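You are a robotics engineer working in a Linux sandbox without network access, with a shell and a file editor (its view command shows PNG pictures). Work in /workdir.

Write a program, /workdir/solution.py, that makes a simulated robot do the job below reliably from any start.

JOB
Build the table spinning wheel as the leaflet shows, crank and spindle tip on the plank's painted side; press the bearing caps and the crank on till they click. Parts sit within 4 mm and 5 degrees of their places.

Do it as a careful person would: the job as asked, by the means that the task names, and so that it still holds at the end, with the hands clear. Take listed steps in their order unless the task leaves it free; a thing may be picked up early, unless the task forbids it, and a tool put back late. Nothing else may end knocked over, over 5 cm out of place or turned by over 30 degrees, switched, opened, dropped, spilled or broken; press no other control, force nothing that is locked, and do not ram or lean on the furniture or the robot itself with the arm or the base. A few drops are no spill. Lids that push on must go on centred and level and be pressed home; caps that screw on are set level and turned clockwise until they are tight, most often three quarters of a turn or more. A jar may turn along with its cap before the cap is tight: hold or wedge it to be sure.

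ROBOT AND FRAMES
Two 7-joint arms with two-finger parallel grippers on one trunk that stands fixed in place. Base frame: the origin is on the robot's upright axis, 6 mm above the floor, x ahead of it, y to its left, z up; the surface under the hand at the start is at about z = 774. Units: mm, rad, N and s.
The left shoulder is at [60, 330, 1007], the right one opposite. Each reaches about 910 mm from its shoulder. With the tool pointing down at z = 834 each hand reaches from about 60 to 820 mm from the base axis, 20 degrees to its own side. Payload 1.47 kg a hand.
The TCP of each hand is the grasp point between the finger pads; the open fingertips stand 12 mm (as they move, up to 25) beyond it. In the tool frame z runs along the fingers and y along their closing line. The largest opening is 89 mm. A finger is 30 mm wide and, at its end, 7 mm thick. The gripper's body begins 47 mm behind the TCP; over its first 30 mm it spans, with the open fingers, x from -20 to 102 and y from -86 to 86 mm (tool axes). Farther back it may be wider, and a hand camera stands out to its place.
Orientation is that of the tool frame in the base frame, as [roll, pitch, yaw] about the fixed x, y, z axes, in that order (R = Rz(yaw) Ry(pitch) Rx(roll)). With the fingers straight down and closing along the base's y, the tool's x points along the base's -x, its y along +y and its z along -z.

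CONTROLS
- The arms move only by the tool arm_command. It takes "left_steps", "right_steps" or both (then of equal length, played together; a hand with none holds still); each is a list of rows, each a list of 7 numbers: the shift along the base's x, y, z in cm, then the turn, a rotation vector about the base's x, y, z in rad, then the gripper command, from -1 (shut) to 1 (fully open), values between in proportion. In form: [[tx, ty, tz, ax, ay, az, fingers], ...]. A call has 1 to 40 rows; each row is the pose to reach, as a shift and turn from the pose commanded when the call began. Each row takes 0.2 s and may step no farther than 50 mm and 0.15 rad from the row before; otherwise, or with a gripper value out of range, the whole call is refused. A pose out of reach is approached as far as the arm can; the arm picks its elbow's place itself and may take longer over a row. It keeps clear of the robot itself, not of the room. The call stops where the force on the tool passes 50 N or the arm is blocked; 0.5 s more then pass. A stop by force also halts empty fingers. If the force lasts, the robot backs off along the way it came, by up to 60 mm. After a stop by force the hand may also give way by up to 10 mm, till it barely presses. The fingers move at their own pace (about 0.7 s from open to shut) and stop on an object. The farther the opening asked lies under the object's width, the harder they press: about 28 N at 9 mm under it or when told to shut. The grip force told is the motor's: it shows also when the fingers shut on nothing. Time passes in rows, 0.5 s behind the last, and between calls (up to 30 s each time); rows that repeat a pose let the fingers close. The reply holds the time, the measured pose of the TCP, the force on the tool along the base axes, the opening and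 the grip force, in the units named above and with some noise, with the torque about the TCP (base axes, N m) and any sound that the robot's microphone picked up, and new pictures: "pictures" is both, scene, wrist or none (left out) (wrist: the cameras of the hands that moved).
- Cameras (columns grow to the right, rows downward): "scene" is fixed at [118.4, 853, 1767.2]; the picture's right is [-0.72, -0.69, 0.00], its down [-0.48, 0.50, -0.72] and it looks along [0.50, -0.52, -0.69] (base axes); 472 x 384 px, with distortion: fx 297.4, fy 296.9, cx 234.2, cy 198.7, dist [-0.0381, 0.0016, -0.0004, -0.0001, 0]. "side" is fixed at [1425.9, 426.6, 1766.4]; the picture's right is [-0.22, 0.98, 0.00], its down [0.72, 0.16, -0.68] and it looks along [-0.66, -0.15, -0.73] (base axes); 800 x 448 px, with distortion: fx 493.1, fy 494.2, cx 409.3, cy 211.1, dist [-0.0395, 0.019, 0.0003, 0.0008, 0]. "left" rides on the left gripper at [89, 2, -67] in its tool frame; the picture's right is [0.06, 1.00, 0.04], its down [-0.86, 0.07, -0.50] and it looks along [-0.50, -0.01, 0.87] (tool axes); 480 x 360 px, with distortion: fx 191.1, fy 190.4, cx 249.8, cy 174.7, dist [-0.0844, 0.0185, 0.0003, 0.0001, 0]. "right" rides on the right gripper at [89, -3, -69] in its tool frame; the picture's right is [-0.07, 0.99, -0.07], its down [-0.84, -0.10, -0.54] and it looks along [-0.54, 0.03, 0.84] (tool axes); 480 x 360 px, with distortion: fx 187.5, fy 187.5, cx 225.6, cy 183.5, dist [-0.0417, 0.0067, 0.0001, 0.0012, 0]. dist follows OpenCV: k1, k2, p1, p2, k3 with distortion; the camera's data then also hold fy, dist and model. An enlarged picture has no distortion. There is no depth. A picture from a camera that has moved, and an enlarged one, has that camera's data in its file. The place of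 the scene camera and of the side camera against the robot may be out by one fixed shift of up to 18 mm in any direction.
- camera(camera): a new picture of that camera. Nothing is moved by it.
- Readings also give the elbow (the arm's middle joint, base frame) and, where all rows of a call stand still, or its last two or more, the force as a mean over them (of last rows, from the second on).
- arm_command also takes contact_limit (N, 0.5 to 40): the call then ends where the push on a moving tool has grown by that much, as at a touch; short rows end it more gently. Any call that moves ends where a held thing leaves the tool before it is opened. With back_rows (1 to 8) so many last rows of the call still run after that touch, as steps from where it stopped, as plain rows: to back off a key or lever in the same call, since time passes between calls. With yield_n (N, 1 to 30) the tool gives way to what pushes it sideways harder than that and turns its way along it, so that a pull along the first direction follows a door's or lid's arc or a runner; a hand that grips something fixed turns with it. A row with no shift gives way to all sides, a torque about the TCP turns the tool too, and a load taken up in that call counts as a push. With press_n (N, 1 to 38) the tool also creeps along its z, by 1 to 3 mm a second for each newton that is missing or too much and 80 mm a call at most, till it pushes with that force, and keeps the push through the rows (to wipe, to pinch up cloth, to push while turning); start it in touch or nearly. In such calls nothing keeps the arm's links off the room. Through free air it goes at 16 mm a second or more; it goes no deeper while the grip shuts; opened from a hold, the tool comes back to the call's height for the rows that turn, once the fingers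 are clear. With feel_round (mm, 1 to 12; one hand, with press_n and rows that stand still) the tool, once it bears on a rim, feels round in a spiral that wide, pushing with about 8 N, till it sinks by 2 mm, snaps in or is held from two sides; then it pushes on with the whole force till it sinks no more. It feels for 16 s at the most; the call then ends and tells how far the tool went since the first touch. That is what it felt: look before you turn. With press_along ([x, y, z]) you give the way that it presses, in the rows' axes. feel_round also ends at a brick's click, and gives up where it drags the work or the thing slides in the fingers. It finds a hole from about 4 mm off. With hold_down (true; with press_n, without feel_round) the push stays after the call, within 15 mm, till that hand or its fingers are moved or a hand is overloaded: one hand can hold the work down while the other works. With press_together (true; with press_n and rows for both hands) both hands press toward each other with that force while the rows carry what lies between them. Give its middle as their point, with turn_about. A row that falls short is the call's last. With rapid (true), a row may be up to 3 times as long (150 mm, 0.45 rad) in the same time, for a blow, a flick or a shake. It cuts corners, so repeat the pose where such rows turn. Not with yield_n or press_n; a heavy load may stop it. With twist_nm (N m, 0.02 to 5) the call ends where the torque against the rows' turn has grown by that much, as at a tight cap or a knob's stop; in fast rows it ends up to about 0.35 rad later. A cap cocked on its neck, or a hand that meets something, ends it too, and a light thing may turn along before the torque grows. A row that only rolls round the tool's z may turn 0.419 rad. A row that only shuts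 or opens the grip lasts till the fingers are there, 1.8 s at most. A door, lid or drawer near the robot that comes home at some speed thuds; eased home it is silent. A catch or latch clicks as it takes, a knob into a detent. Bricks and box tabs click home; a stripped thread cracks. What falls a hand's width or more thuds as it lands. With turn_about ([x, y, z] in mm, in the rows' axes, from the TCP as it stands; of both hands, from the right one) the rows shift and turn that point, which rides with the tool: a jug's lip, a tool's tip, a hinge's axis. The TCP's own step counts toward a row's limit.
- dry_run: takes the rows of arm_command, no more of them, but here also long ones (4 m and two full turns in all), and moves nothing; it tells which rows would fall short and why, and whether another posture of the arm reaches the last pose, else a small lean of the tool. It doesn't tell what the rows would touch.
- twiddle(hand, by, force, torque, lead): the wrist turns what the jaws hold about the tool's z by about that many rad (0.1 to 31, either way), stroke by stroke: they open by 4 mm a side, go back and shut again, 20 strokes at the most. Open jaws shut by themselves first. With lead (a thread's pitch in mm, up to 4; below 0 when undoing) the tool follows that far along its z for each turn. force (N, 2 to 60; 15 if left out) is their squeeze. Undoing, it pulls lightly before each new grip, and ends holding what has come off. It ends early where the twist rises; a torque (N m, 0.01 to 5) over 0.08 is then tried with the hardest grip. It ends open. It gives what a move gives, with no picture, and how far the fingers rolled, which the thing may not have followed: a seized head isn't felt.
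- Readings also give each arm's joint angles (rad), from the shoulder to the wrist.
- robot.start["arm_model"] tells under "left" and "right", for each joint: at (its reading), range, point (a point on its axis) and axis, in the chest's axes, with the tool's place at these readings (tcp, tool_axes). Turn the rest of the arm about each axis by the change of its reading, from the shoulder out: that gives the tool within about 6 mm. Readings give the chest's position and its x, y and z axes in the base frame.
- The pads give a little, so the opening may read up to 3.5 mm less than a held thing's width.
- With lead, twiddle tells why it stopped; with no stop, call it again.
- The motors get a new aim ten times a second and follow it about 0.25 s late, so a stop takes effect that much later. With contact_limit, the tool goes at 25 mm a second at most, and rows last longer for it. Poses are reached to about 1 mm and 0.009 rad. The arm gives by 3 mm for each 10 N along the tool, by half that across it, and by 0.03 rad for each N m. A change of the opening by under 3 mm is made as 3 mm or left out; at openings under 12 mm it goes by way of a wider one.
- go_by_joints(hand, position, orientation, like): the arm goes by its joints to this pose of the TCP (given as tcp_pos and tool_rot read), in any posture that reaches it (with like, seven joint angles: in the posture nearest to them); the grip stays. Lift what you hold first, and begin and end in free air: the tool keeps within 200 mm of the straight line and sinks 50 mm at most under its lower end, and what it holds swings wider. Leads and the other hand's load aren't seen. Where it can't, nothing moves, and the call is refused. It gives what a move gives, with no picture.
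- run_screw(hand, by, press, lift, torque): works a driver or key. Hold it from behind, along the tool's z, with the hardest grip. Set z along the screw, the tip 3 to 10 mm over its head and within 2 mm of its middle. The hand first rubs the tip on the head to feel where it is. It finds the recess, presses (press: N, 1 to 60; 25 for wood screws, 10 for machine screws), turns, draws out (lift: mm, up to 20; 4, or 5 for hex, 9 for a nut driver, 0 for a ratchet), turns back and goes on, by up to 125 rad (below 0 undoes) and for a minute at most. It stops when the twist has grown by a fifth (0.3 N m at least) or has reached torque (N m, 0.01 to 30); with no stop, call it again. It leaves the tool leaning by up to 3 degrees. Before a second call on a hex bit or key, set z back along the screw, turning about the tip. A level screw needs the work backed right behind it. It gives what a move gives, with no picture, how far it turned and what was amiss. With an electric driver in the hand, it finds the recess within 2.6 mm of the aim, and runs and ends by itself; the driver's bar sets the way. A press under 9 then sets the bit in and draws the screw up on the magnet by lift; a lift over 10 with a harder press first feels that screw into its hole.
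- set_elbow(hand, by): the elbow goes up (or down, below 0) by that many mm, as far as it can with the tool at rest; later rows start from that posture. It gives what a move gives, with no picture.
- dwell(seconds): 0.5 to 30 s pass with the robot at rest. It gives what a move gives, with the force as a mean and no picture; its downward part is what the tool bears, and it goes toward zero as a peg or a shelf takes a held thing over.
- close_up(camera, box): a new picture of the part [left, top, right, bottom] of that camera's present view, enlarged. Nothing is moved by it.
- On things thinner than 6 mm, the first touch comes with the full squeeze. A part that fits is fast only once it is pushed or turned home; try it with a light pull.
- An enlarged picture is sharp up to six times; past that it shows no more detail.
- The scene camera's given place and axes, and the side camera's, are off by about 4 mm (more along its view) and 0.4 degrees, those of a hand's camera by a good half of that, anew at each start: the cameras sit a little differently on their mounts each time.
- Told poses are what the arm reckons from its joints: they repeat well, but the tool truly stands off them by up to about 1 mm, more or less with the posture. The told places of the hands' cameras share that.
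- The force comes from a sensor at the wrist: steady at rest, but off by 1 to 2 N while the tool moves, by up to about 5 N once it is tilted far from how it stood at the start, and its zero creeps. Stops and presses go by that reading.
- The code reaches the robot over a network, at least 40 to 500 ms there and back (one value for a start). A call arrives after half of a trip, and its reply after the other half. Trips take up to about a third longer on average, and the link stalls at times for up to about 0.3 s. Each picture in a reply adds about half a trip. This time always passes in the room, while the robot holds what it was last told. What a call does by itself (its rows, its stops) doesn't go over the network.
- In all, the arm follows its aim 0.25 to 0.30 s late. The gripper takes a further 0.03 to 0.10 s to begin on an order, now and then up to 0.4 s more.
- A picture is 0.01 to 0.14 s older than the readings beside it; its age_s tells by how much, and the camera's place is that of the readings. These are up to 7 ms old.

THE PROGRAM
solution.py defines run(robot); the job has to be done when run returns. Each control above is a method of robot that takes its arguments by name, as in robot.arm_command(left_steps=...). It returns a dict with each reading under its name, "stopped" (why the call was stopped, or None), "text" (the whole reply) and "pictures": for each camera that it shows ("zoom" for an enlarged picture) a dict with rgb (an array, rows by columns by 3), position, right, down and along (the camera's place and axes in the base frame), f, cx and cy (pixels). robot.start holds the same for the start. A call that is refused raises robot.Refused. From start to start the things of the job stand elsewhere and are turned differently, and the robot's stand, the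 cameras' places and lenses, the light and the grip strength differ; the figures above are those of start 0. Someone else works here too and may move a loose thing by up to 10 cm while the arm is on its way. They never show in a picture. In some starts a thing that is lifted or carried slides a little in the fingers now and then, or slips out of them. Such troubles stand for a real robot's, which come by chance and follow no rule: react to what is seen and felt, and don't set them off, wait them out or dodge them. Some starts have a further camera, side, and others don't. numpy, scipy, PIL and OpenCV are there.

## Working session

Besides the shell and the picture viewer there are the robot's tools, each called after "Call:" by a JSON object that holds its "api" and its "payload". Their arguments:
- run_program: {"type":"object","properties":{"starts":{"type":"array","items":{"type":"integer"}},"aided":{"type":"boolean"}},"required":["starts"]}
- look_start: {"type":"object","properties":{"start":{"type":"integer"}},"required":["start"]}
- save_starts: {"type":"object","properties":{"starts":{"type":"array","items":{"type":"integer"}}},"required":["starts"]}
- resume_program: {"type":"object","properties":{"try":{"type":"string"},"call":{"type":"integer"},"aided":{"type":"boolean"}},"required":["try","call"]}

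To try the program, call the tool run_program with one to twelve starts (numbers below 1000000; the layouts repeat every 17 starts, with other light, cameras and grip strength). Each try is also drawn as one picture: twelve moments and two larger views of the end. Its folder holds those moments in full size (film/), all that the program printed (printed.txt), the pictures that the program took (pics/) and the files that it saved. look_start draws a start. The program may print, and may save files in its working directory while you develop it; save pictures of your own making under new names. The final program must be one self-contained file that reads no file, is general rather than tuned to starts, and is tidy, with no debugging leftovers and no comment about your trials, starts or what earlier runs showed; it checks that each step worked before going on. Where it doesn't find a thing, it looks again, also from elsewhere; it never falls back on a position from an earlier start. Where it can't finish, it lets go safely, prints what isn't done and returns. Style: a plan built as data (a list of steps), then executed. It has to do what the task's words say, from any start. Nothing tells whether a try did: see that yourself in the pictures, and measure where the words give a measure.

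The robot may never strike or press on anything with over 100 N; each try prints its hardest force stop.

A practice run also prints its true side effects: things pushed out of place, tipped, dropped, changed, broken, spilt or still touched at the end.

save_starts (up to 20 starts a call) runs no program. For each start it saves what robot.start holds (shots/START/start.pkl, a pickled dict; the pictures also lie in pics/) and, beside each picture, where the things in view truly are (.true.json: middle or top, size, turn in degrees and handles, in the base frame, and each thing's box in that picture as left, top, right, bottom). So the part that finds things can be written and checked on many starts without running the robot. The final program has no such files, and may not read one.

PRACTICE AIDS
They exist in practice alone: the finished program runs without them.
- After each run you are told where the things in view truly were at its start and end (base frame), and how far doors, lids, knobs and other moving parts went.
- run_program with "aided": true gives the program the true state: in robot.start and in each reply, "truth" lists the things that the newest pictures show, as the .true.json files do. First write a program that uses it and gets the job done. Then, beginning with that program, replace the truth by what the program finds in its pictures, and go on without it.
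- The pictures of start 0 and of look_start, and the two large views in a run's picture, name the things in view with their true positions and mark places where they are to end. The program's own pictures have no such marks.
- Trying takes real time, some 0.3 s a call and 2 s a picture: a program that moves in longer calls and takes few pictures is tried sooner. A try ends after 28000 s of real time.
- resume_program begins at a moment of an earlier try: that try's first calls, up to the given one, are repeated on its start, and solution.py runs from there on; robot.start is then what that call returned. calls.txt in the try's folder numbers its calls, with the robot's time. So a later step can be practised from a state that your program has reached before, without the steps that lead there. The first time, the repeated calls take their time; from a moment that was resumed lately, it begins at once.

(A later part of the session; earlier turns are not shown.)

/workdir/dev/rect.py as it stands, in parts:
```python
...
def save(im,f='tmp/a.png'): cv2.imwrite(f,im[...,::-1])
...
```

Call:
{"api": "run_program", "payload": {"starts": [212,213,214,215,216,9006,9007,9008,31001,47005,52005,68004]}}

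```text
start 212: the program ran to its end; ended at 763 s after 421 calls; force stops 0; side effects: none; picture: runs/039_start212/film.png
truly, at the start (base frame, mm): spinning wheel plank middle [488.0, -98.0, 802.0], turned 144.0 degrees; tall post middle [675.0, -448.0, 841.0], turned 91.0 degrees; short post middle [736.0, 173.0, 813.0], turned -82.0 degrees; tall post middle [673.0, -352.0, 841.0], turned -89.0 degrees; short post middle [726.0, 239.0, 813.0], turned -82.0 degrees; spoked wheel middle [579.0, -402.0, 880.0], turned 91.0 degrees; green spindle middle [574.0, 295.0, 813.0], turned 98.0 degrees; distaff middle [545.0, 150.0, 854.0], turned 128.0 degrees; dressed wool cone middle [584.0, 230.0, 819.0], turned 74.0 degrees; blue yarn bobbin middle [649.0, 183.0, 813.0], turned 61.0 degrees; bearing cap middle [747.0, -433.0, 803.0], turned -112.0 degrees; bearing cap middle [747.0, -356.0, 803.0], turned 167.0 degrees; red crank middle [689.0, 330.0, 810.0], turned 62.0 degrees; spindle parts board middle [631.0, 230.0, 794.0], turned 98.0 degrees; wheel parts board middle [636.0, -401.0, 828.0], turned 91.0 degrees
truly, at the end (base frame, mm): spinning wheel plank middle [488.0, -98.0, 802.0], turned 144.0 degrees; tall post middle [574.0, -119.0, 845.0], turned 144.0 degrees; short post middle [357.0, -34.0, 817.0], turned 143.0 degrees; tall post middle [533.0, -175.0, 845.0], turned -36.0 degrees; short post middle [386.0, 7.0, 817.0], turned 144.0 degrees; spoked wheel middle [559.0, -140.0, 901.0], turned 144.0 degrees; green spindle middle [384.0, 3.0, 846.0], turned 144.0 degrees; distaff middle [413.0, -103.0, 858.0], turned 46.0 degrees; dressed wool cone middle [413.0, -103.0, 920.0], turned 53.0 degrees; blue yarn bobbin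 middle [469.0, -26.0, 817.0], turned 144.0 degrees; bearing cap middle [574.0, -119.0, 916.0], turned 143.0 degrees; bearing cap middle [533.0, -175.0, 916.0], turned -37.0 degrees; red crank middle [596.0, -90.0, 882.0], turned 144.0 degrees; saffron mortar middle [542.0, 578.0, 804.0], turned -87.0 degrees; small green t-shirt middle [318.0, 647.0, 805.0], its own corners (two of the hem, then the upper outer ends) [[301.0, 598.0, 778.0], [302.0, 664.0, 777.0], [292.0, 731.0, 777.0], [359.0, 584.0, 777.0]], the middle of its top edge [329.0, 703.0, 798.0], 20% lying open; pomegranate half middle [526.0, 768.0, 793.0], turned 69.0 degrees
truly, parts that move: pepper mill crank turns from 0 (shut) to 360 (open) degrees: 0 at the start, 0 to 0 on the way, 0 at the end; pepper mill drawer slides from 0 (shut) to 70 (open) mm: -0 at the start, -0 to -0 on the way, -0 at the end
Trouble: the rear tall post is not seen in its place
The spinning wheel is built.

start 213: the program ran to its end; ended at 939 s after 459 calls; force stops 0; side effects: none; picture: runs/039_start213/film.png
truly, at the start (base frame, mm): spinning wheel plank middle [626.0, -100.0, 811.0], turned 98.0 degrees; tall post middle [577.0, -413.0, 852.0], turned 83.0 degrees; short post middle [611.0, 337.0, 822.0], turned -100.0 degrees; tall post middle [566.0, -511.0, 852.0], turned 83.0 degrees; short post middle [598.0, 269.0, 823.0], turned -11.0 degrees; spoked wheel middle [669.0, -473.0, 892.0], turned -97.0 degrees; green spindle middle [728.0, 164.0, 823.0], turned -101.0 degrees; distaff middle [804.0, 296.0, 865.0], turned 53.0 degrees; dressed wool cone middle [735.0, 264.0, 829.0], turned -171.0 degrees; blue yarn bobbin middle [696.0, 331.0, 823.0], turned -97.0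 degrees; bearing cap middle [512.0, -425.0, 813.0], turned 33.0 degrees; bearing cap middle [504.0, -493.0, 813.0], turned -177.0 degrees; red crank middle [587.0, 204.0, 820.0], turned -163.0 degrees; spindle parts board middle [694.0, 246.0, 803.0], turned -101.0 degrees; wheel parts board middle [611.0, -466.0, 838.0], turned -97.0 degrees
truly, at the end (base frame, mm): spinning wheel plank middle [626.0, -100.0, 811.0], turned 98.0 degrees; tall post middle [603.0, -187.0, 855.0], turned -82.0 degrees; short post middle [631.0, 50.0, 826.0], turned -82.0 degrees; tall post middle [673.0, -178.0, 855.0], turned -82.0 degrees; short post middle [580.0, 43.0, 826.0], turned -82.0 degrees; spoked wheel middle [646.0, -181.0, 913.0], turned 98.0 degrees; green spindle middle [627.0, 49.0, 856.0], turned 97.0 degrees; distaff middle [569.0, -48.0, 869.0], turned 114.0 degrees; dressed wool cone middle [568.0, -48.0, 932.0], turned -173.0 degrees; blue yarn bobbin middle [667.0, -35.0, 827.0], turned 151.0 degrees; bearing cap middle [603.0, -187.0, 928.0], turned 98.0 degrees; bearing cap middle [673.0, -178.0, 928.0], turned -83.0 degrees; red crank middle [710.0, -173.0, 893.0], turned 98.0 degrees; small green t-shirt middle [468.0, 660.0, 813.0], its own corners (two of the hem, then the upper outer ends) [[443.0, 614.0, 786.0], [455.0, 679.0, 785.0], [456.0, 747.0, 786.0], [498.0, 591.0, 786.0]], the middle of its top edge [488.0, 713.0, 806.0], 20% lying open; small wicker basket middle [462.0, 659.0, 816.0], turned -96.0 degrees; saffron mortar middle [677.0, 556.0, 812.0], turned -96.0 degrees
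truly, parts that move: pepper mill drawer slides from 0 (shut) to 70 (open) mm: -0 at the start, -0 to -0 on the way, -0 at the end; pepper mill crank turns from 0 (shut) to 360 (open) degrees: 0 at the start, 0 to 0 on the way, 0 at the end
The spinning wheel is built.

start 214: the program ran to its end; ended at 800 s after 417 calls; force stops 0; side effects: none; picture: runs/039_start214/film.png
truly, at the start (base frame, mm): spinning wheel plank middle [504.0, 123.0, 820.0], turned -4.0 degrees; tall post middle [639.0, 505.0, 859.0], turned 90.0 degrees; short post middle [568.0, -109.0, 831.0], turned 166.0 degrees; tall post middle [639.0, 408.0, 859.0], turned 90.0 degrees; short post middle [552.0, -174.0, 831.0], turned 76.0 degrees; spoked wheel middle [735.0, 456.0, 899.0], turned -90.0 degrees; green spindle middle [672.0, -284.0, 831.0], turned -104.0 degrees; distaff middle [754.0, -161.0, 872.0], turned -11.0 degrees; dressed wool cone middle [679.0, -218.0, 837.0], turned 144.0 degrees; blue yarn bobbin middle [637.0, -150.0, 831.0], turned 47.0 degrees; bearing cap middle [575.0, 490.0, 821.0], turned -95.0 degrees; bearing cap middle [553.0, 417.0, 821.0], turned -102.0 degrees; red crank middle [550.0, -262.0, 828.0], turned -98.0 degrees
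truly, at the end (base frame, mm): spinning wheel plank middle [504.0, 123.0, 820.0], turned -4.0 degrees; tall post middle [420.0, 94.0, 863.0], turned -4.0 degrees; short post middle [650.0, 139.0, 835.0], turned 176.0 degrees; tall post middle [425.0, 164.0, 863.0], turned -4.0 degrees; short post middle [646.0, 88.0, 835.0], turned -4.0 degrees; spoked wheel middle [422.0, 120.0, 919.0], turned -3.0 degrees; green spindle middle [647.0, 92.0, 864.0], turned -4.0 degrees; distaff middle [565.0, 167.0, 876.0], turned 105.0 degrees; dressed wool cone middle [565.0, 168.0, 938.0], turned 126.0 degrees; blue yarn bobbin middle [559.0, 72.0, 835.0], turned 58.0 degrees; bearing cap middle [420.0, 94.0, 934.0], turned -4.0 degrees; bearing cap middle [425.0, 165.0, 934.0], turned -4.0 degrees; red crank middle [418.0, 57.0, 900.0], turned -3.0 degrees; small green t-shirt middle [469.0, 878.0, 823.0], its own corners (two of the hem, then the upper outer ends) [[445.0, 832.0, 795.0], [455.0, 897.0, 795.0], [455.0, 965.0, 795.0], [501.0, 810.0, 795.0]], the middle of its top edge [488.0, 932.0, 816.0], 20% lying open; small wicker basket middle [463.0, 877.0, 825.0], turned -95.0 degrees; saffron mortar middle [681.0, 779.0, 822.0], turned -95.0 degrees
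truly, parts that move: pepper mill crank turns from 0 (shut) to 360 (open) degrees: 0 at the start, 0 to 0 on the way, 0 at the end; pepper mill drawer slides from 0 (shut) to 70 (open) mm: -0 at the start, -0 to -0 on the way, -0 at the end
The spinning wheel is built.

start 215: the program ran to its end; ended at 1022 s after 450 calls; force stops 0; side effects: none; picture: runs/039_start215/film.png
truly, at the start (base frame, mm): spinning wheel plank middle [489.0, 77.0, 819.0], turned 73.0 degrees; tall post middle [665.0, -321.0, 858.0], turned -110.0 degrees; short post middle [744.0, 298.0, 830.0], turned -101.0 degrees; tall post middle [698.0, -230.0, 858.0], turned -107.0 degrees; short post middle [753.0, 365.0, 830.0], turned 172.0 degrees; spoked wheel middle [591.0, -244.0, 898.0], turned 70.0 degrees; green spindle middle [621.0, 461.0, 830.0], turned 82.0 degrees; distaff middle [553.0, 329.0, 871.0], turned -116.0 degrees; dressed wool cone middle [602.0, 398.0, 836.0], turned -154.0 degrees; blue yarn bobbin middle [683.0, 297.0, 830.0], turned -1.0 degrees; bearing cap middle [729.0, -319.0, 820.0], turned -20.0 degrees; bearing cap middle [767.0, -259.0, 820.0], turned -79.0 degrees; red crank middle [765.0, 432.0, 827.0], turned 48.0 degrees; wheel parts board middle [645.0, -263.0, 845.0], turned 70.0 degrees; spindle parts board middle [658.0, 383.0, 811.0], turned 82.0 degrees
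truly, at the end (base frame, mm): spinning wheel plank middle [489.0, 77.0, 819.0], turned 73.0 degrees; tall post middle [499.0, -12.0, 862.0], turned -107.0 degrees; short post middle [507.0, 222.0, 834.0], turned -107.0 degrees; tall post middle [432.0, 8.0, 862.0], turned -107.0 degrees; short post middle [555.0, 208.0, 834.0], turned 73.0 degrees; spoked wheel middle [474.0, -5.0, 918.0], turned 73.0 degrees; green spindle middle [552.0, 209.0, 863.0], turned 74.0 degrees; distaff middle [459.0, 146.0, 875.0], turned -148.0 degrees; dressed wool cone middle [460.0, 146.0, 938.0], turned 158.0 degrees; blue yarn bobbin middle [552.0, 118.0, 834.0], turned -2.0 degrees; bearing cap middle [499.0, -12.0, 934.0], turned 74.0 degrees; bearing cap middle [432.0, 8.0, 934.0], turned -107.0 degrees; red crank middle [534.0, -25.0, 899.0], turned 73.0 degrees; saffron mortar middle [595.0, 706.0, 821.0], turned -88.0 degrees; small green t-shirt middle [372.0, 779.0, 822.0], its own corners (two of the hem, then the upper outer ends) [[354.0, 730.0, 794.0], [356.0, 795.0, 794.0], [348.0, 863.0, 794.0], [412.0, 715.0, 794.0]], the middle of its top edge [384.0, 834.0, 815.0], 20% lying open; small wicker basket middle [367.0, 777.0, 824.0], turned -88.0 degrees
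truly, parts that move: pepper mill drawer slides from 0 (shut) to 70 (open) mm: -0 at the start, -0 to -0 on the way, -0 at the end
The spinning wheel is built.

start 216: the program ran to its end; ended at 869 s after 439 calls; force stops 0; side effects: none; picture: runs/039_start216/film.png
truly, at the start (base frame, mm): spinning wheel plank middle [600.0, 82.0, 822.0], turned -19.0 degrees; tall post middle [722.0, -233.0, 863.0], turned -83.0 degrees; short post middle [720.0, 385.0, 834.0], turned -98.0 degrees; tall post middle [711.0, -135.0, 863.0], turned 100.0 degrees; short post middle [726.0, 454.0, 834.0], turned -94.0 degrees; spoked wheel middle [619.0, -196.0, 903.0], turned 97.0 degrees; green spindle middle [585.0, 545.0, 834.0], turned 86.0 degrees; distaff middle [523.0, 406.0, 876.0], turned -157.0 degrees; dressed wool cone middle [599.0, 472.0, 840.0], turned 1.0 degrees; blue yarn bobbin middle [622.0, 420.0, 834.0], turned 41.0 degrees; bearing cap middle [774.0, -236.0, 824.0], turned -33.0 degrees; bearing cap middle [784.0, -156.0, 824.0], turned 68.0 degrees; red crank middle [727.0, 525.0, 831.0], turned -115.0 degrees; spindle parts board middle [627.0, 467.0, 814.0], turned 86.0 degrees; wheel parts board middle [677.0, -189.0, 849.0], turned 97.0 degrees
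truly, at the end (base frame, mm): spinning wheel plank middle [600.0, 82.0, 822.0], turned -19.0 degrees; tall post middle [509.0, 76.0, 867.0], turned -19.0 degrees; short post middle [749.0, 57.0, 838.0], turned 161.0 degrees; tall post middle [533.0, 144.0, 867.0], turned 161.0 degrees; short post middle [732.0, 9.0, 838.0], turned 161.0 degrees; spoked wheel middle [518.0, 102.0, 924.0], turned -19.0 degrees; green spindle middle [733.0, 13.0, 868.0], turned -19.0 degrees; distaff middle [673.0, 109.0, 880.0], turned -8.0 degrees; dressed wool cone middle [673.0, 109.0, 944.0], turned 26.0 degrees; blue yarn bobbin middle [640.0, 15.0, 838.0], turned -24.0 degrees; bearing cap middle [509.0, 76.0, 940.0], turned -19.0 degrees; bearing cap middle [533.0, 144.0, 940.0], turned 161.0 degrees; red crank middle [497.0, 41.0, 905.0], turned -19.0 degrees; saffron mortar middle [541.0, 800.0, 823.0], turned -84.0 degrees; brass pestle middle [649.0, 783.0, 802.0], turned 172.0 degrees; spindle parts board middle [627.0, 467.0, 814.0], turned 85.0 degrees
truly, parts that move: pepper mill drawer slides from 0 (shut) to 70 (open) mm: -0 at the start, -0 to -0 on the way, -0 at the end
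Trouble: the front tall post is not seen in its place
The spinning wheel is built.

start 9006: the program ran to its end; ended at 936 s after 467 calls; force stops 0; side effects: none; picture: runs/039_start9006/film.png
truly, at the start (base frame, mm): spinning wheel plank middle [524.0, 12.0, 813.0], turned 22.0 degrees; tall post middle [650.0, 389.0, 852.0], turned 104.0 degrees; short post middle [557.0, -269.0, 824.0], turned 5.0 degrees; tall post middle [673.0, 296.0, 852.0], turned 104.0 degrees; short post middle [563.0, -335.0, 824.0], turned 95.0 degrees; spoked wheel middle [754.0, 365.0, 891.0], turned -76.0 degrees; green spindle middle [711.0, -398.0, 825.0], turned -85.0 degrees; distaff middle [747.0, -257.0, 865.0], turned -87.0 degrees; dressed wool cone middle [700.0, -347.0, 830.0], turned 72.0 degrees; blue yarn bobbin middle [646.0, -290.0, 825.0], turned 19.0 degrees; bearing cap middle [586.0, 355.0, 815.0], turned -31.0 degrees; bearing cap middle [613.0, 265.0, 815.0], turned 171.0 degrees; red crank middle [556.0, -414.0, 822.0], turned 12.0 degrees; spindle parts board middle [658.0, -331.0, 806.0], turned -85.0 degrees
truly, at the end (base frame, mm): spinning wheel plank middle [524.0, 12.0, 813.0], turned 22.0 degrees; tall post middle [463.0, -50.0, 856.0], turned -158.0 degrees; short post middle [647.0, 89.0, 828.0], turned 22.0 degrees; tall post middle [437.0, 14.0, 856.0], turned -158.0 degrees; short post middle [666.0, 43.0, 828.0], turned 22.0 degrees; spoked wheel middle [453.0, -25.0, 911.0], turned 22.0 degrees; green spindle middle [664.0, 47.0, 857.0], turned 23.0 degrees; distaff middle [559.0, 78.0, 869.0], turned -169.0 degrees; dressed wool cone middle [559.0, 78.0, 930.0], turned -174.0 degrees; blue yarn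 bobbin middle [595.0, -10.0, 829.0], turned -34.0 degrees; bearing cap middle [463.0, -50.0, 926.0], turned -159.0 degrees; bearing cap middle [437.0, 14.0, 926.0], turned -158.0 degrees; red crank middle [476.0, -82.0, 892.0], turned 22.0 degrees; small green t-shirt middle [460.0, 759.0, 817.0], its own corners (two of the hem, then the upper outer ends) [[437.0, 713.0, 789.0], [446.0, 778.0, 789.0], [444.0, 846.0, 789.0], [493.0, 692.0, 789.0]], the middle of its top edge [477.0, 813.0, 810.0], 20% lying open; small wicker basket middle [454.0, 758.0, 819.0], turned -93.0 degrees; saffron mortar middle [674.0, 665.0, 816.0], turned -93.0 degrees
truly, parts that move: pepper mill crank turns from 0 (shut) to 360 (open) degrees: 0 at the start, 0 to 0 on the way, 0 at the end
Trouble: the short post left the fingers
The spinning wheel is built.

start 9007: the program ran to its end; ended at 870 s after 435 calls; force stops 0; side effects: none; picture: runs/039_start9007/film.png
truly, at the start (base frame, mm): spinning wheel plank middle [510.0, 129.0, 819.0], turned 120.0 degrees; tall post middle [636.0, 518.0, 858.0], turned 99.0 degrees; short post middle [512.0, -160.0, 830.0], turned 98.0 degrees; tall post middle [651.0, 425.0, 858.0], turned 99.0 degrees; short post middle [521.0, -225.0, 830.0], turned 97.0 degrees; spoked wheel middle [736.0, 487.0, 897.0], turned -81.0 degrees; green spindle middle [671.0, -280.0, 831.0], turned -82.0 degrees; distaff middle [700.0, -138.0, 871.0], turned 141.0 degrees; dressed wool cone middle [659.0, -229.0, 837.0], turned -150.0 degrees; blue yarn bobbin middle [567.0, -161.0, 831.0], turned -93.0 degrees; bearing cap middle [584.0, 495.0, 821.0], turned 81.0 degrees; bearing cap middle [578.0, 409.0, 821.0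], turned -121.0 degrees; red crank middle [530.0, -304.0, 828.0], turned 80.0 degrees; spindle parts board middle [615.0, -217.0, 812.0], turned -82.0 degrees
truly, at the end (base frame, mm): spinning wheel plank middle [510.0, 129.0, 819.0], turned 120.0 degrees; tall post middle [580.0, 76.0, 862.0], turned -60.0 degrees; short post middle [418.0, 239.0, 834.0], turned -60.0 degrees; tall post middle [522.0, 43.0, 862.0], turned -60.0 degrees; short post middle [460.0, 264.0, 834.0], turned -60.0 degrees; spoked wheel middle [558.0, 64.0, 917.0], turned 120.0 degrees; green spindle middle [456.0, 262.0, 863.0], turned 120.0 degrees; distaff middle [441.0, 154.0, 875.0], turned 126.0 degrees; dressed wool cone middle [441.0, 154.0, 936.0], turned 165.0 degrees; blue yarn bobbin middle [523.0, 201.0, 835.0], turned 178.0 degrees; bearing cap middle [580.0, 76.0, 932.0], turned -60.0 degrees; bearing cap middle [522.0, 43.0, 932.0], turned 120.0 degrees; red crank middle [611.0, 95.0, 898.0], turned 120.0 degrees; saffron mortar middle [637.0, 785.0, 822.0], turned -92.0 degrees; small green t-shirt middle [421.0, 874.0, 823.0], its own corners (two of the hem, then the upper outer ends) [[399.0, 827.0, 796.0], [407.0, 892.0, 795.0], [403.0, 960.0, 795.0], [456.0, 807.0, 795.0]], the middle of its top edge [437.0, 928.0, 816.0], 20% lying open; small wicker basket middle [415.0, 873.0, 826.0], turned -92.0 degrees
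truly, parts that move: pepper mill crank turns from 0 (shut) to 360 (open) degrees: 0 at the start, 0 to 0 on the way, 0 at the end
The spinning wheel is built.

start 9008: the program ran to its end; ended at 3146 s after 842 calls; force stops 0; side effects: none; picture: runs/039_start9008/film.png
truly, at the start (base frame, mm): spinning wheel plank middle [540.0, 121.0, 818.0], turned 140.0 degrees; tall post middle [649.0, -241.0, 858.0], turned -91.0 degrees; short post middle [678.0, 371.0, 829.0], turned 165.0 degrees; tall post middle [651.0, -145.0, 858.0], turned -91.0 degrees; short post middle [696.0, 436.0, 829.0], turned -106.0 degrees; spoked wheel middle [549.0, -216.0, 892.0], turned 92.0 degrees; green spindle middle [580.0, 548.0, 830.0], turned 74.0 degrees; distaff middle [495.0, 428.0, 871.0], turned -40.0 degrees; dressed wool cone middle [554.0, 491.0, 836.0], turned -51.0 degrees; blue yarn bobbin middle [580.0, 406.0, 830.0], turned -50.0 degrees; bearing cap middle [711.0, -228.0, 820.0], turned -104.0 degrees; bearing cap middle [717.0, -161.0, 820.0], turned 62.0 degrees; red crank middle [690.0, 521.0, 827.0], turned 49.0 degrees; wheel parts board middle [612.0, -192.0, 844.0], turned 89.0 degrees; spindle parts board middle [605.0, 467.0, 811.0], turned 74.0 degrees; saffron mortar middle [558.0, 797.0, 821.0], turned -88.0 degrees
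truly, at the end (base frame, mm): spinning wheel plank middle [536.0, 120.0, 818.0], turned 140.0 degrees; tall post middle [621.0, 95.0, 861.0], turned -39.0 degrees; short post middle [410.0, 192.0, 833.0], turned 140.0 degrees; tall post middle [577.0, 42.0, 861.0], turned -40.0 degrees; short post middle [441.0, 231.0, 833.0], turned -40.0 degrees; spoked wheel middle [604.0, 74.0, 917.0], turned 141.0 degrees; green spindle middle [439.0, 228.0, 862.0], turned 140.0 degrees; distaff middle [461.0, 120.0, 874.0], turned -95.0 degrees; dressed wool cone middle [462.0, 120.0, 936.0], turned -105.0 degrees; blue yarn bobbin middle [522.0, 193.0, 834.0], turned -74.0 degrees; bearing cap middle [621.0, 95.0, 932.0], turned -39.0 degrees; bearing cap middle [577.0, 42.0, 932.0], turned 141.0 degrees; red crank middle [644.0, 122.0, 898.0], turned 141.0 degrees; saffron mortar middle [558.0, 797.0, 821.0], turned -88.0 degrees; spindle parts board middle [605.0, 465.0, 811.0], turned 75.0 degrees; brass pestle middle [665.0, 771.0, 800.0], turned 168.0 degrees
truly, parts that move: pepper mill crank turns from 0 (shut) to 360 (open) degrees: 0 at the start, 0 to 0 on the way, 0 at the end; pepper mill drawer slides from 0 (shut) to 70 (open) mm: -0 at the start, -0 to -0 on the way, -0 at the end
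Trouble: the crank left the fingers
Trouble: the crank left the fingers
Trouble: the distaff does not go in
The spinning wheel is built.

start 31001: the program ran to its end; ended at 1266 s after 598 calls; force stops 0; side effects: none; picture: runs/039_start31001/film.png
truly, at the start (base frame, mm): spinning wheel plank middle [504.0, 123.0, 820.0], turned -4.0 degrees; tall post middle [639.0, 505.0, 859.0], turned 90.0 degrees; short post middle [568.0, -109.0, 831.0], turned 166.0 degrees; tall post middle [639.0, 408.0, 859.0], turned 90.0 degrees; short post middle [552.0, -174.0, 831.0], turned 76.0 degrees; spoked wheel middle [735.0, 456.0, 899.0], turned -90.0 degrees; green spindle middle [672.0, -284.0, 831.0], turned -104.0 degrees; distaff middle [754.0, -161.0, 872.0], turned -11.0 degrees; dressed wool cone middle [679.0, -218.0, 837.0], turned 144.0 degrees; blue yarn bobbin middle [637.0, -150.0, 831.0], turned 47.0 degrees; bearing cap middle [575.0, 490.0, 821.0], turned -95.0 degrees; bearing cap middle [553.0, 417.0, 821.0], turned -102.0 degrees; red crank middle [550.0, -262.0, 828.0], turned -98.0 degrees; spindle parts board middle [644.0, -203.0, 812.0], turned -104.0 degrees
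truly, at the end (base frame, mm): spinning wheel plank middle [490.0, 124.0, 820.0], turned -2.0 degrees; tall post middle [407.0, 93.0, 863.0], turned -2.0 degrees; short post middle [636.0, 143.0, 835.0], turned 178.0 degrees; tall post middle [410.0, 163.0, 863.0], turned -2.0 degrees; short post middle [634.0, 93.0, 835.0], turned -2.0 degrees; spoked wheel middle [408.0, 120.0, 919.0], turned -2.0 degrees; green spindle middle [634.0, 99.0, 864.0], turned -2.0 degrees; distaff middle [550.0, 170.0, 876.0], turned -89.0 degrees; dressed wool cone middle [550.0, 171.0, 938.0], turned 127.0 degrees; blue yarn bobbin middle [545.0, 74.0, 835.0], turned 60.0 degrees; bearing cap middle [407.0, 93.0, 934.0], turned -2.0 degrees; bearing cap middle [410.0, 163.0, 934.0], turned -3.0 degrees; red crank middle [405.0, 57.0, 900.0], turned -2.0 degrees; small green t-shirt middle [469.0, 878.0, 823.0], its own corners (two of the hem, then the upper outer ends) [[445.0, 832.0, 795.0], [455.0, 897.0, 795.0], [455.0, 965.0, 795.0], [501.0, 810.0, 795.0]], the middle of its top edge [488.0, 932.0, 816.0], 20% lying open; small wicker basket middle [463.0, 877.0, 825.0], turned -95.0 degrees; saffron mortar middle [681.0, 779.0, 822.0], turned -95.0 degrees
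truly, parts that move: pepper mill crank turns from 0 (shut) to 360 (open) degrees: 0 at the start, 0 to 0 on the way, 0 at the end; pepper mill drawer slides from 0 (shut) to 70 (open) mm: -0 at the start, -0 to -0 on the way, -0 at the end
Trouble: the crank sits askew
Trouble: the distaff is gone from its place
The spinning wheel is built.

start 47005: the program ran to its end; ended at 1045 s after 493 calls; force stops 0; side effects: none; picture: runs/039_start47005/film.png
truly, at the start (base frame, mm): spinning wheel plank middle [512.0, -12.0, 806.0], turned 30.0 degrees; tall post middle [586.0, -332.0, 847.0], turned 76.0 degrees; short post middle [640.0, 379.0, 818.0], turned 64.0 degrees; tall post middle [560.0, -427.0, 847.0], turned 75.0 degrees; short post middle [609.0, 317.0, 818.0], turned -26.0 degrees; spoked wheel middle [667.0, -406.0, 887.0], turned -105.0 degrees; green spindle middle [706.0, 182.0, 818.0], turned -116.0 degrees; distaff middle [814.0, 288.0, 860.0], turned 155.0 degrees; dressed wool cone middle [727.0, 229.0, 824.0], turned -91.0 degrees; blue yarn bobbin middle [727.0, 328.0, 818.0], turned 99.0 degrees; bearing cap middle [514.0, -300.0, 808.0], turned -10.0 degrees; bearing cap middle [483.0, -408.0, 808.0], turned -59.0 degrees; red crank middle [576.0, 254.0, 815.0], turned -49.0 degrees; spindle parts board middle [695.0, 269.0, 799.0], turned -116.0 degrees
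truly, at the end (base frame, mm): spinning wheel plank middle [512.0, -12.0, 806.0], turned 30.0 degrees; tall post middle [423.0, -24.0, 851.0], turned 30.0 degrees; short post middle [653.0, 39.0, 822.0], turned 30.0 degrees; tall post middle [458.0, -85.0, 851.0], turned 30.0 degrees; short post middle [627.0, 84.0, 822.0], turned -150.0 degrees; spoked wheel middle [444.0, -62.0, 908.0], turned 30.0 degrees; green spindle middle [651.0, 43.0, 852.0], turned 30.0 degrees; distaff middle [539.0, 60.0, 864.0], turned 50.0 degrees; dressed wool cone middle [540.0, 60.0, 927.0], turned 179.0 degrees; blue yarn bobbin middle [588.0, -26.0, 822.0], turned 58.0 degrees; bearing cap middle [423.0, -24.0, 923.0], turned 30.0 degrees; bearing cap middle [458.0, -85.0, 923.0], turned -151.0 degrees; red crank middle [476.0, -117.0, 888.0], turned 30.0 degrees; small green t-shirt middle [465.0, 748.0, 809.0], its own corners (two of the hem, then the upper outer ends) [[441.0, 702.0, 781.0], [452.0, 767.0, 781.0], [453.0, 835.0, 781.0], [497.0, 679.0, 781.0]], the middle of its top edge [485.0, 801.0, 802.0], 20% lying open; small wicker basket middle [460.0, 747.0, 811.0], turned -95.0 degrees; saffron mortar middle [676.0, 646.0, 808.0], turned -95.0 degrees
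truly, parts that move: pepper mill crank turns from 0 (shut) to 360 (open) degrees: 0 at the start, 0 to 0 on the way, 0 at the end
Trouble: the fingers missed the bearing cap
Trouble: the bearing cap is not where it was
The spinning wheel is built.

start 52005: the program ran to its end; ended at 936 s after 438 calls; force stops 0; side effects: none; picture: runs/039_start52005/film.png
truly, at the start (base frame, mm): spinning wheel plank middle [461.0, -7.0, 819.0], turned -2.0 degrees; tall post middle [607.0, -401.0, 858.0], turned -89.0 degrees; short post middle [704.0, 276.0, 830.0], turned -82.0 degrees; tall post middle [603.0, -306.0, 858.0], turned 90.0 degrees; short post middle [695.0, 342.0, 830.0], turned 8.0 degrees; spoked wheel middle [510.0, -358.0, 897.0], turned 92.0 degrees; green spindle middle [543.0, 397.0, 830.0], turned 98.0 degrees; distaff middle [515.0, 253.0, 871.0], turned 30.0 degrees; dressed wool cone middle [538.0, 309.0, 836.0], turned -93.0 degrees; blue yarn bobbin middle [639.0, 263.0, 831.0], turned -25.0 degrees; bearing cap middle [659.0, -398.0, 820.0], turned -81.0 degrees; bearing cap middle [673.0, -282.0, 820.0], turned -84.0 degrees; red crank middle [654.0, 405.0, 828.0], turned 7.0 degrees; spindle parts board middle [600.0, 333.0, 811.0], turned 98.0 degrees; wheel parts board middle [567.0, -355.0, 845.0], turned 92.0 degrees
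truly, at the end (base frame, mm): spinning wheel plank middle [461.0, -7.0, 819.0], turned -2.0 degrees; tall post middle [379.0, -38.0, 862.0], turned -2.0 degrees; short post middle [605.0, 12.0, 834.0], turned 177.0 degrees; tall post middle [382.0, 31.0, 862.0], turned 178.0 degrees; short post middle [603.0, -38.0, 834.0], turned -2.0 degrees; spoked wheel middle [380.0, -11.0, 917.0], turned -2.0 degrees; green spindle middle [603.0, -34.0, 863.0], turned -3.0 degrees; distaff middle [521.0, 38.0, 875.0], turned -40.0 degrees; dressed wool cone middle [521.0, 37.0, 936.0], turned -126.0 degrees; blue yarn bobbin middle [516.0, -57.0, 834.0], turned -86.0 degrees; bearing cap middle [379.0, -38.0, 932.0], turned 178.0 degrees; bearing cap middle [382.0, 31.0, 932.0], turned 178.0 degrees; red crank middle [378.0, -73.0, 898.0], turned -2.0 degrees; saffron mortar middle [568.0, 648.0, 822.0], turned -92.0 degrees; small green t-shirt middle [351.0, 737.0, 822.0], its own corners (two of the hem, then the upper outer ends) [[329.0, 689.0, 795.0], [337.0, 755.0, 795.0], [333.0, 823.0, 795.0], [386.0, 670.0, 795.0]], the middle of its top edge [367.0, 791.0, 815.0], 20% lying open; small wicker basket middle [345.0, 735.0, 825.0], turned -92.0 degrees
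truly, parts that move: pepper mill crank turns from 0 (shut) to 360 (open) degrees: 0 at the start, 0 to 0 on the way, 0 at the end; pepper mill drawer slides from 0 (shut) to 70 (open) mm: -0 at the start, -0 to -0 on the way, -0 at the end
Trouble: the front tall post is not seen in its place
The spinning wheel is built.

start 68004: the program ran to its end; ended at 941 s after 484 calls; force stops 0; side effects: none; picture: runs/039_start68004/film.png
truly, at the start (base frame, mm): spinning wheel plank middle [661.0, 78.0, 801.0], turned -147.0 degrees; tall post middle [638.0, 445.0, 839.0], turned 95.0 degrees; short post middle [616.0, -118.0, 812.0], turned 85.0 degrees; tall post middle [646.0, 352.0, 839.0], turned 96.0 degrees; short post middle [609.0, -183.0, 812.0], turned 90.0 degrees; spoked wheel middle [735.0, 406.0, 877.0], turned -85.0 degrees; green spindle middle [741.0, -270.0, 812.0], turned -95.0 degrees; distaff middle [801.0, -140.0, 852.0], turned 38.0 degrees; dressed wool cone middle [733.0, -221.0, 818.0], turned 177.0 degrees; blue yarn bobbin middle [677.0, -107.0, 812.0], turned -105.0 degrees; bearing cap middle [572.0, 431.0, 802.0], turned 25.0 degrees; bearing cap middle [575.0, 321.0, 802.0], turned -82.0 degrees; red crank middle [596.0, -273.0, 809.0], turned -175.0 degrees; spindle parts board middle [702.0, -196.0, 793.0], turned -95.0 degrees
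truly, at the end (base frame, mm): spinning wheel plank middle [661.0, 78.0, 801.0], turned -147.0 degrees; tall post middle [709.0, 150.0, 843.0], turned 33.0 degrees; short post middle [556.0, -18.0, 815.0], turned 33.0 degrees; tall post middle [747.0, 92.0, 843.0], turned 33.0 degrees; short post middle [530.0, 23.0, 815.0], turned -147.0 degrees; spoked wheel middle [723.0, 129.0, 897.0], turned -147.0 degrees; green spindle middle [533.0, 19.0, 844.0], turned -147.0 degrees; distaff middle [639.0, 8.0, 855.0], turned 146.0 degrees; dressed wool cone middle [639.0, 9.0, 916.0], turned 136.0 degrees; blue yarn bobbin middle [588.0, 88.0, 816.0], turned 123.0 degrees; bearing cap middle [709.0, 150.0, 912.0], turned -147.0 degrees; bearing cap middle [747.0, 91.0, 912.0], turned 33.0 degrees; red crank middle [690.0, 180.0, 878.0], turned -147.0 degrees; small green t-shirt middle [393.0, 796.0, 805.0], its own corners (two of the hem, then the upper outer ends) [[376.0, 747.0, 777.0], [377.0, 813.0, 777.0], [368.0, 880.0, 777.0], [434.0, 733.0, 777.0]], the middle of its top edge [405.0, 852.0, 798.0], 20% lying open; saffron mortar middle [617.0, 727.0, 804.0], turned -87.0 degrees; small wicker basket middle [388.0, 795.0, 807.0], turned -87.0 degrees
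truly, parts that move: pepper mill crank turns from 0 (shut) to 360 (open) degrees: 0 at the start, 0 to 0 on the way, 0 at the end
Trouble: the short post has moved
The spinning wheel is built.
```

```bash
cd /workdir && cmp solution.py bak/final2.py && echo same && wc -l solution.py && ls -d runs/039* && ls runs/039_start31001 && grep -n "open(\|imwrite\|pickle\|truth\|np.save\|np.load" solution.py | head
```

```text
same
2618 solution.py
runs/039_start212
runs/039_start213
runs/039_start214
runs/039_start215
runs/039_start216
runs/039_start31001
runs/039_start47005
runs/039_start52005
runs/039_start68004
runs/039_start9006
runs/039_start9007
runs/039_start9008
calls.txt
film
film.png
pics
printed.txt
solution.py
```

```bash
cd /workdir && for d in runs/039_*; do echo "== $d"; cat $d/printed.txt | tail -n 12; done
```

```text
== runs/039_start212
Trouble: the rear tall post is not seen in its place
The spinning wheel is built.
== runs/039_start213
The spinning wheel is built.
== runs/039_start214
The spinning wheel is built.
== runs/039_start215
The spinning wheel is built.
== runs/039_start216
Trouble: the front tall post is not seen in its place
The spinning wheel is built.
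== runs/039_start31001
Trouble: the crank sits askew
Trouble: the distaff is gone from its place
The spinning wheel is built.
== runs/039_start47005
Trouble: the fingers missed the bearing cap
Trouble: the bearing cap is not where it was
The spinning wheel is built.
== runs/039_start52005
Trouble: the front tall post is not seen in its place
The spinning wheel is built.
== runs/039_start68004
Trouble: the short post has moved
The spinning wheel is built.
== runs/039_start9006
Trouble: the short post left the fingers
The spinning wheel is built.
== runs/039_start9007
The spinning wheel is built.
== runs/039_start9008
Trouble: the crank left the fingers
Trouble: the crank left the fingers
Trouble: the distaff does not go in
The spinning wheel is built.
```

View /workdir/runs/039_start31001/film.png

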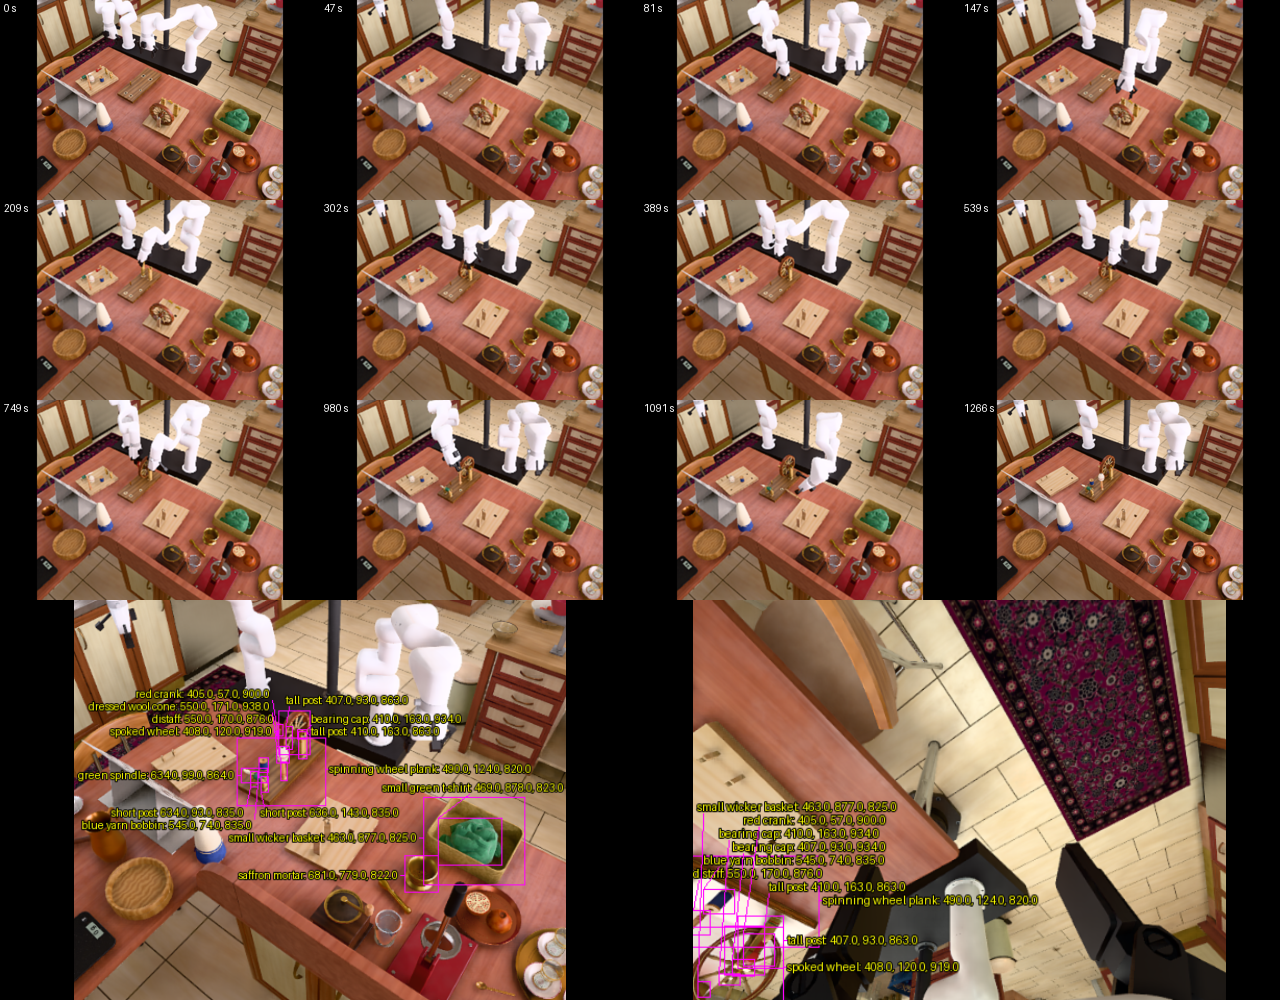

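View /workdir/runs/039_start9008/film.png

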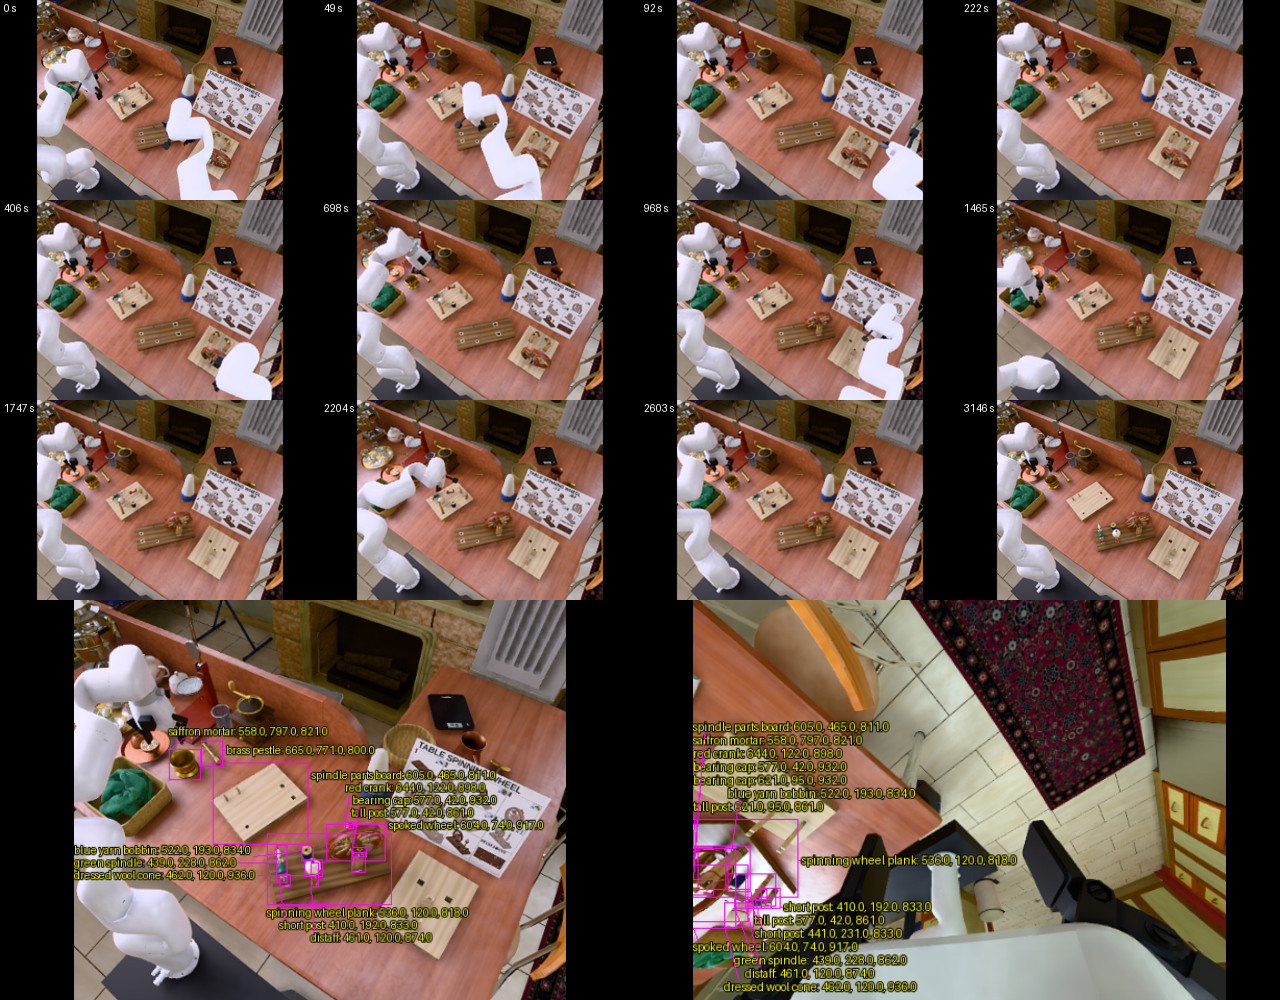

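```bash
cd /workdir && grep -n -B22 -A8 "is not seen in its place" solution.py | head -90; grep -n -B14 -A8 "is gone from its place" solution.py; ls; ls runs/039_start31001/film; tail -n 5 runs/039_start31001/calls.txt
```

```text
2419-        if load.aim is not None:
2420-            off = norm(carried(frames @ inv(load.offset) - load.aim, np.eye(3) * -30), axis=-1).max(-1)
2421-            if off.min() < 6:
2422-                return inv(place) @ frames[off.argmin()]
2423-        for _, load.aim in held_station(Obstacles(self.bench), arm, frames, self.entry(step)).choices():
2424-            return inv(place) @ load.aim @ load.offset
2425-        return None
2426-
2427-    def insert(self, step, arm):
2428-        """Puts the load in its place, or sets it aside if its grip does not serve."""
2429-        load = arm.load
2430-        load.tries += 1
2431-        if load.part.kind is not step.kind or load.tries > 4 or self.aim(step, arm) is None:
2432-            self.put_away(arm)
2433-            raise Trouble(f"the {load.part.kind.name} has to be taken anew")
2434-        aim = load.aim
2435-        self.make_room(step, arm, aim)
2436-        self.offer(arm, shifted(aim, self.entry(step)))
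2437-        if not step.on:
2438-            self.update_plank(arm, self.place(step)[:3, 3])
2439-        seen = [self.update(arm, self.fitted[name], BEARING) for name in step.on]
2440-        if seen and not any(seen) and load.tries == 1:
2441:            raise Trouble(f"the {step.on[0]} is not seen in its place")
2442-        turn = self.aim(step, arm)
2443-        if turn is None or norm(motion(aim, load.aim)[3:]) > 0.25:
2444-            raise Trouble(f"the {step.name} has slid in the fingers")
2445-        target, way = self.place(step) @ turn, self.way(step)
2446-        arm.way_back = [shifted(target, self.entry(step)) @ inv(load.offset)]
2447-        enough = HOME + self.stand_off(step)
2448-        shortfall, offset = self.lower(arm, target, way, step.depth * self.bench.scale, enough), load.offset
2449-        if not -HOME < shortfall < enough and self.update_load(arm):
2450-            shortfall += (arm.pose @ (offset - load.offset))[:3, 3] @ way
2451-        if not -HOME - 1 < shortfall < enough + 1:
2452-            raise Trouble(f"the {step.name} does not go in")
2453-        self.release(arm)
2454-        part = load.part
2455-        part.pose = shifted(part.pose, way * shortfall)
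2456-        if not (self.update(arm, part, SEATED) and self.sits_right(step, part)):
2457-            self.check(step, part)
2458-        self.note_fitted(step, part)
2459-
2460-    def check(self, step, part):
2461-        """Makes sure by a close look that the part sits in the step's place."""
2462-        if not self.look_closely(part):
2463-            self.lose(part)
2464:            raise Trouble(f"the {step.name} is gone from its place")
2465-        if not self.sits_right(step, part, share=MENDABLE if self.done(step) else 1):
2466-            raise Trouble(f"the {step.name} sits askew")
2467-
2468-    def press_home(self, step):
2469-        still_backed = step.back_at and self.other(self.latest).way_back
2470-        if still_backed:
2471-            arm, tool = self.plan_press(step, [self.latest], self.obstacles(self.latest))
2472-        else:
__pycache__
bak
dev
pics
runs
shots
solution.py
src
start0
tmp
00_0s.png
01_47s.png
02_81s.png
03_147s.png
04_209s.png
05_302s.png
06_389s.png
07_539s.png
08_749s.png
09_980s.png
10_1091s.png
11_1266s.png
594 1257.0 s arm_command
595 1257.1 s close_up
596 1259.9 s arm_command
597 1261.1 s arm_command
598 1266.1 s arm_command
```

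```bash
cd /workdir && python3 -c "
from PIL import Image, ImageDraw
groups=[[212,213,214],[215,216,9006],[9007,47005],[52005,68004]]
for i,g in enumerate(groups):
    out=Image.new('RGB',(1280,400*len(g)))
    for k,s in enumerate(g):
        im=Image.open(f'runs/039_start{s}/film.png').convert('RGB').crop((0,600,1280,1000))
        ImageDraw.Draw(im).text((4,4),str(s),fill='white')
        out.paste(im,(0,400*k))
    out.save(f'tmp/ends039_{i}.png')
"; for d in runs/039_*; do cmp $d/solution.py solution.py || echo differs $d; done
```

```text
(no output)
```

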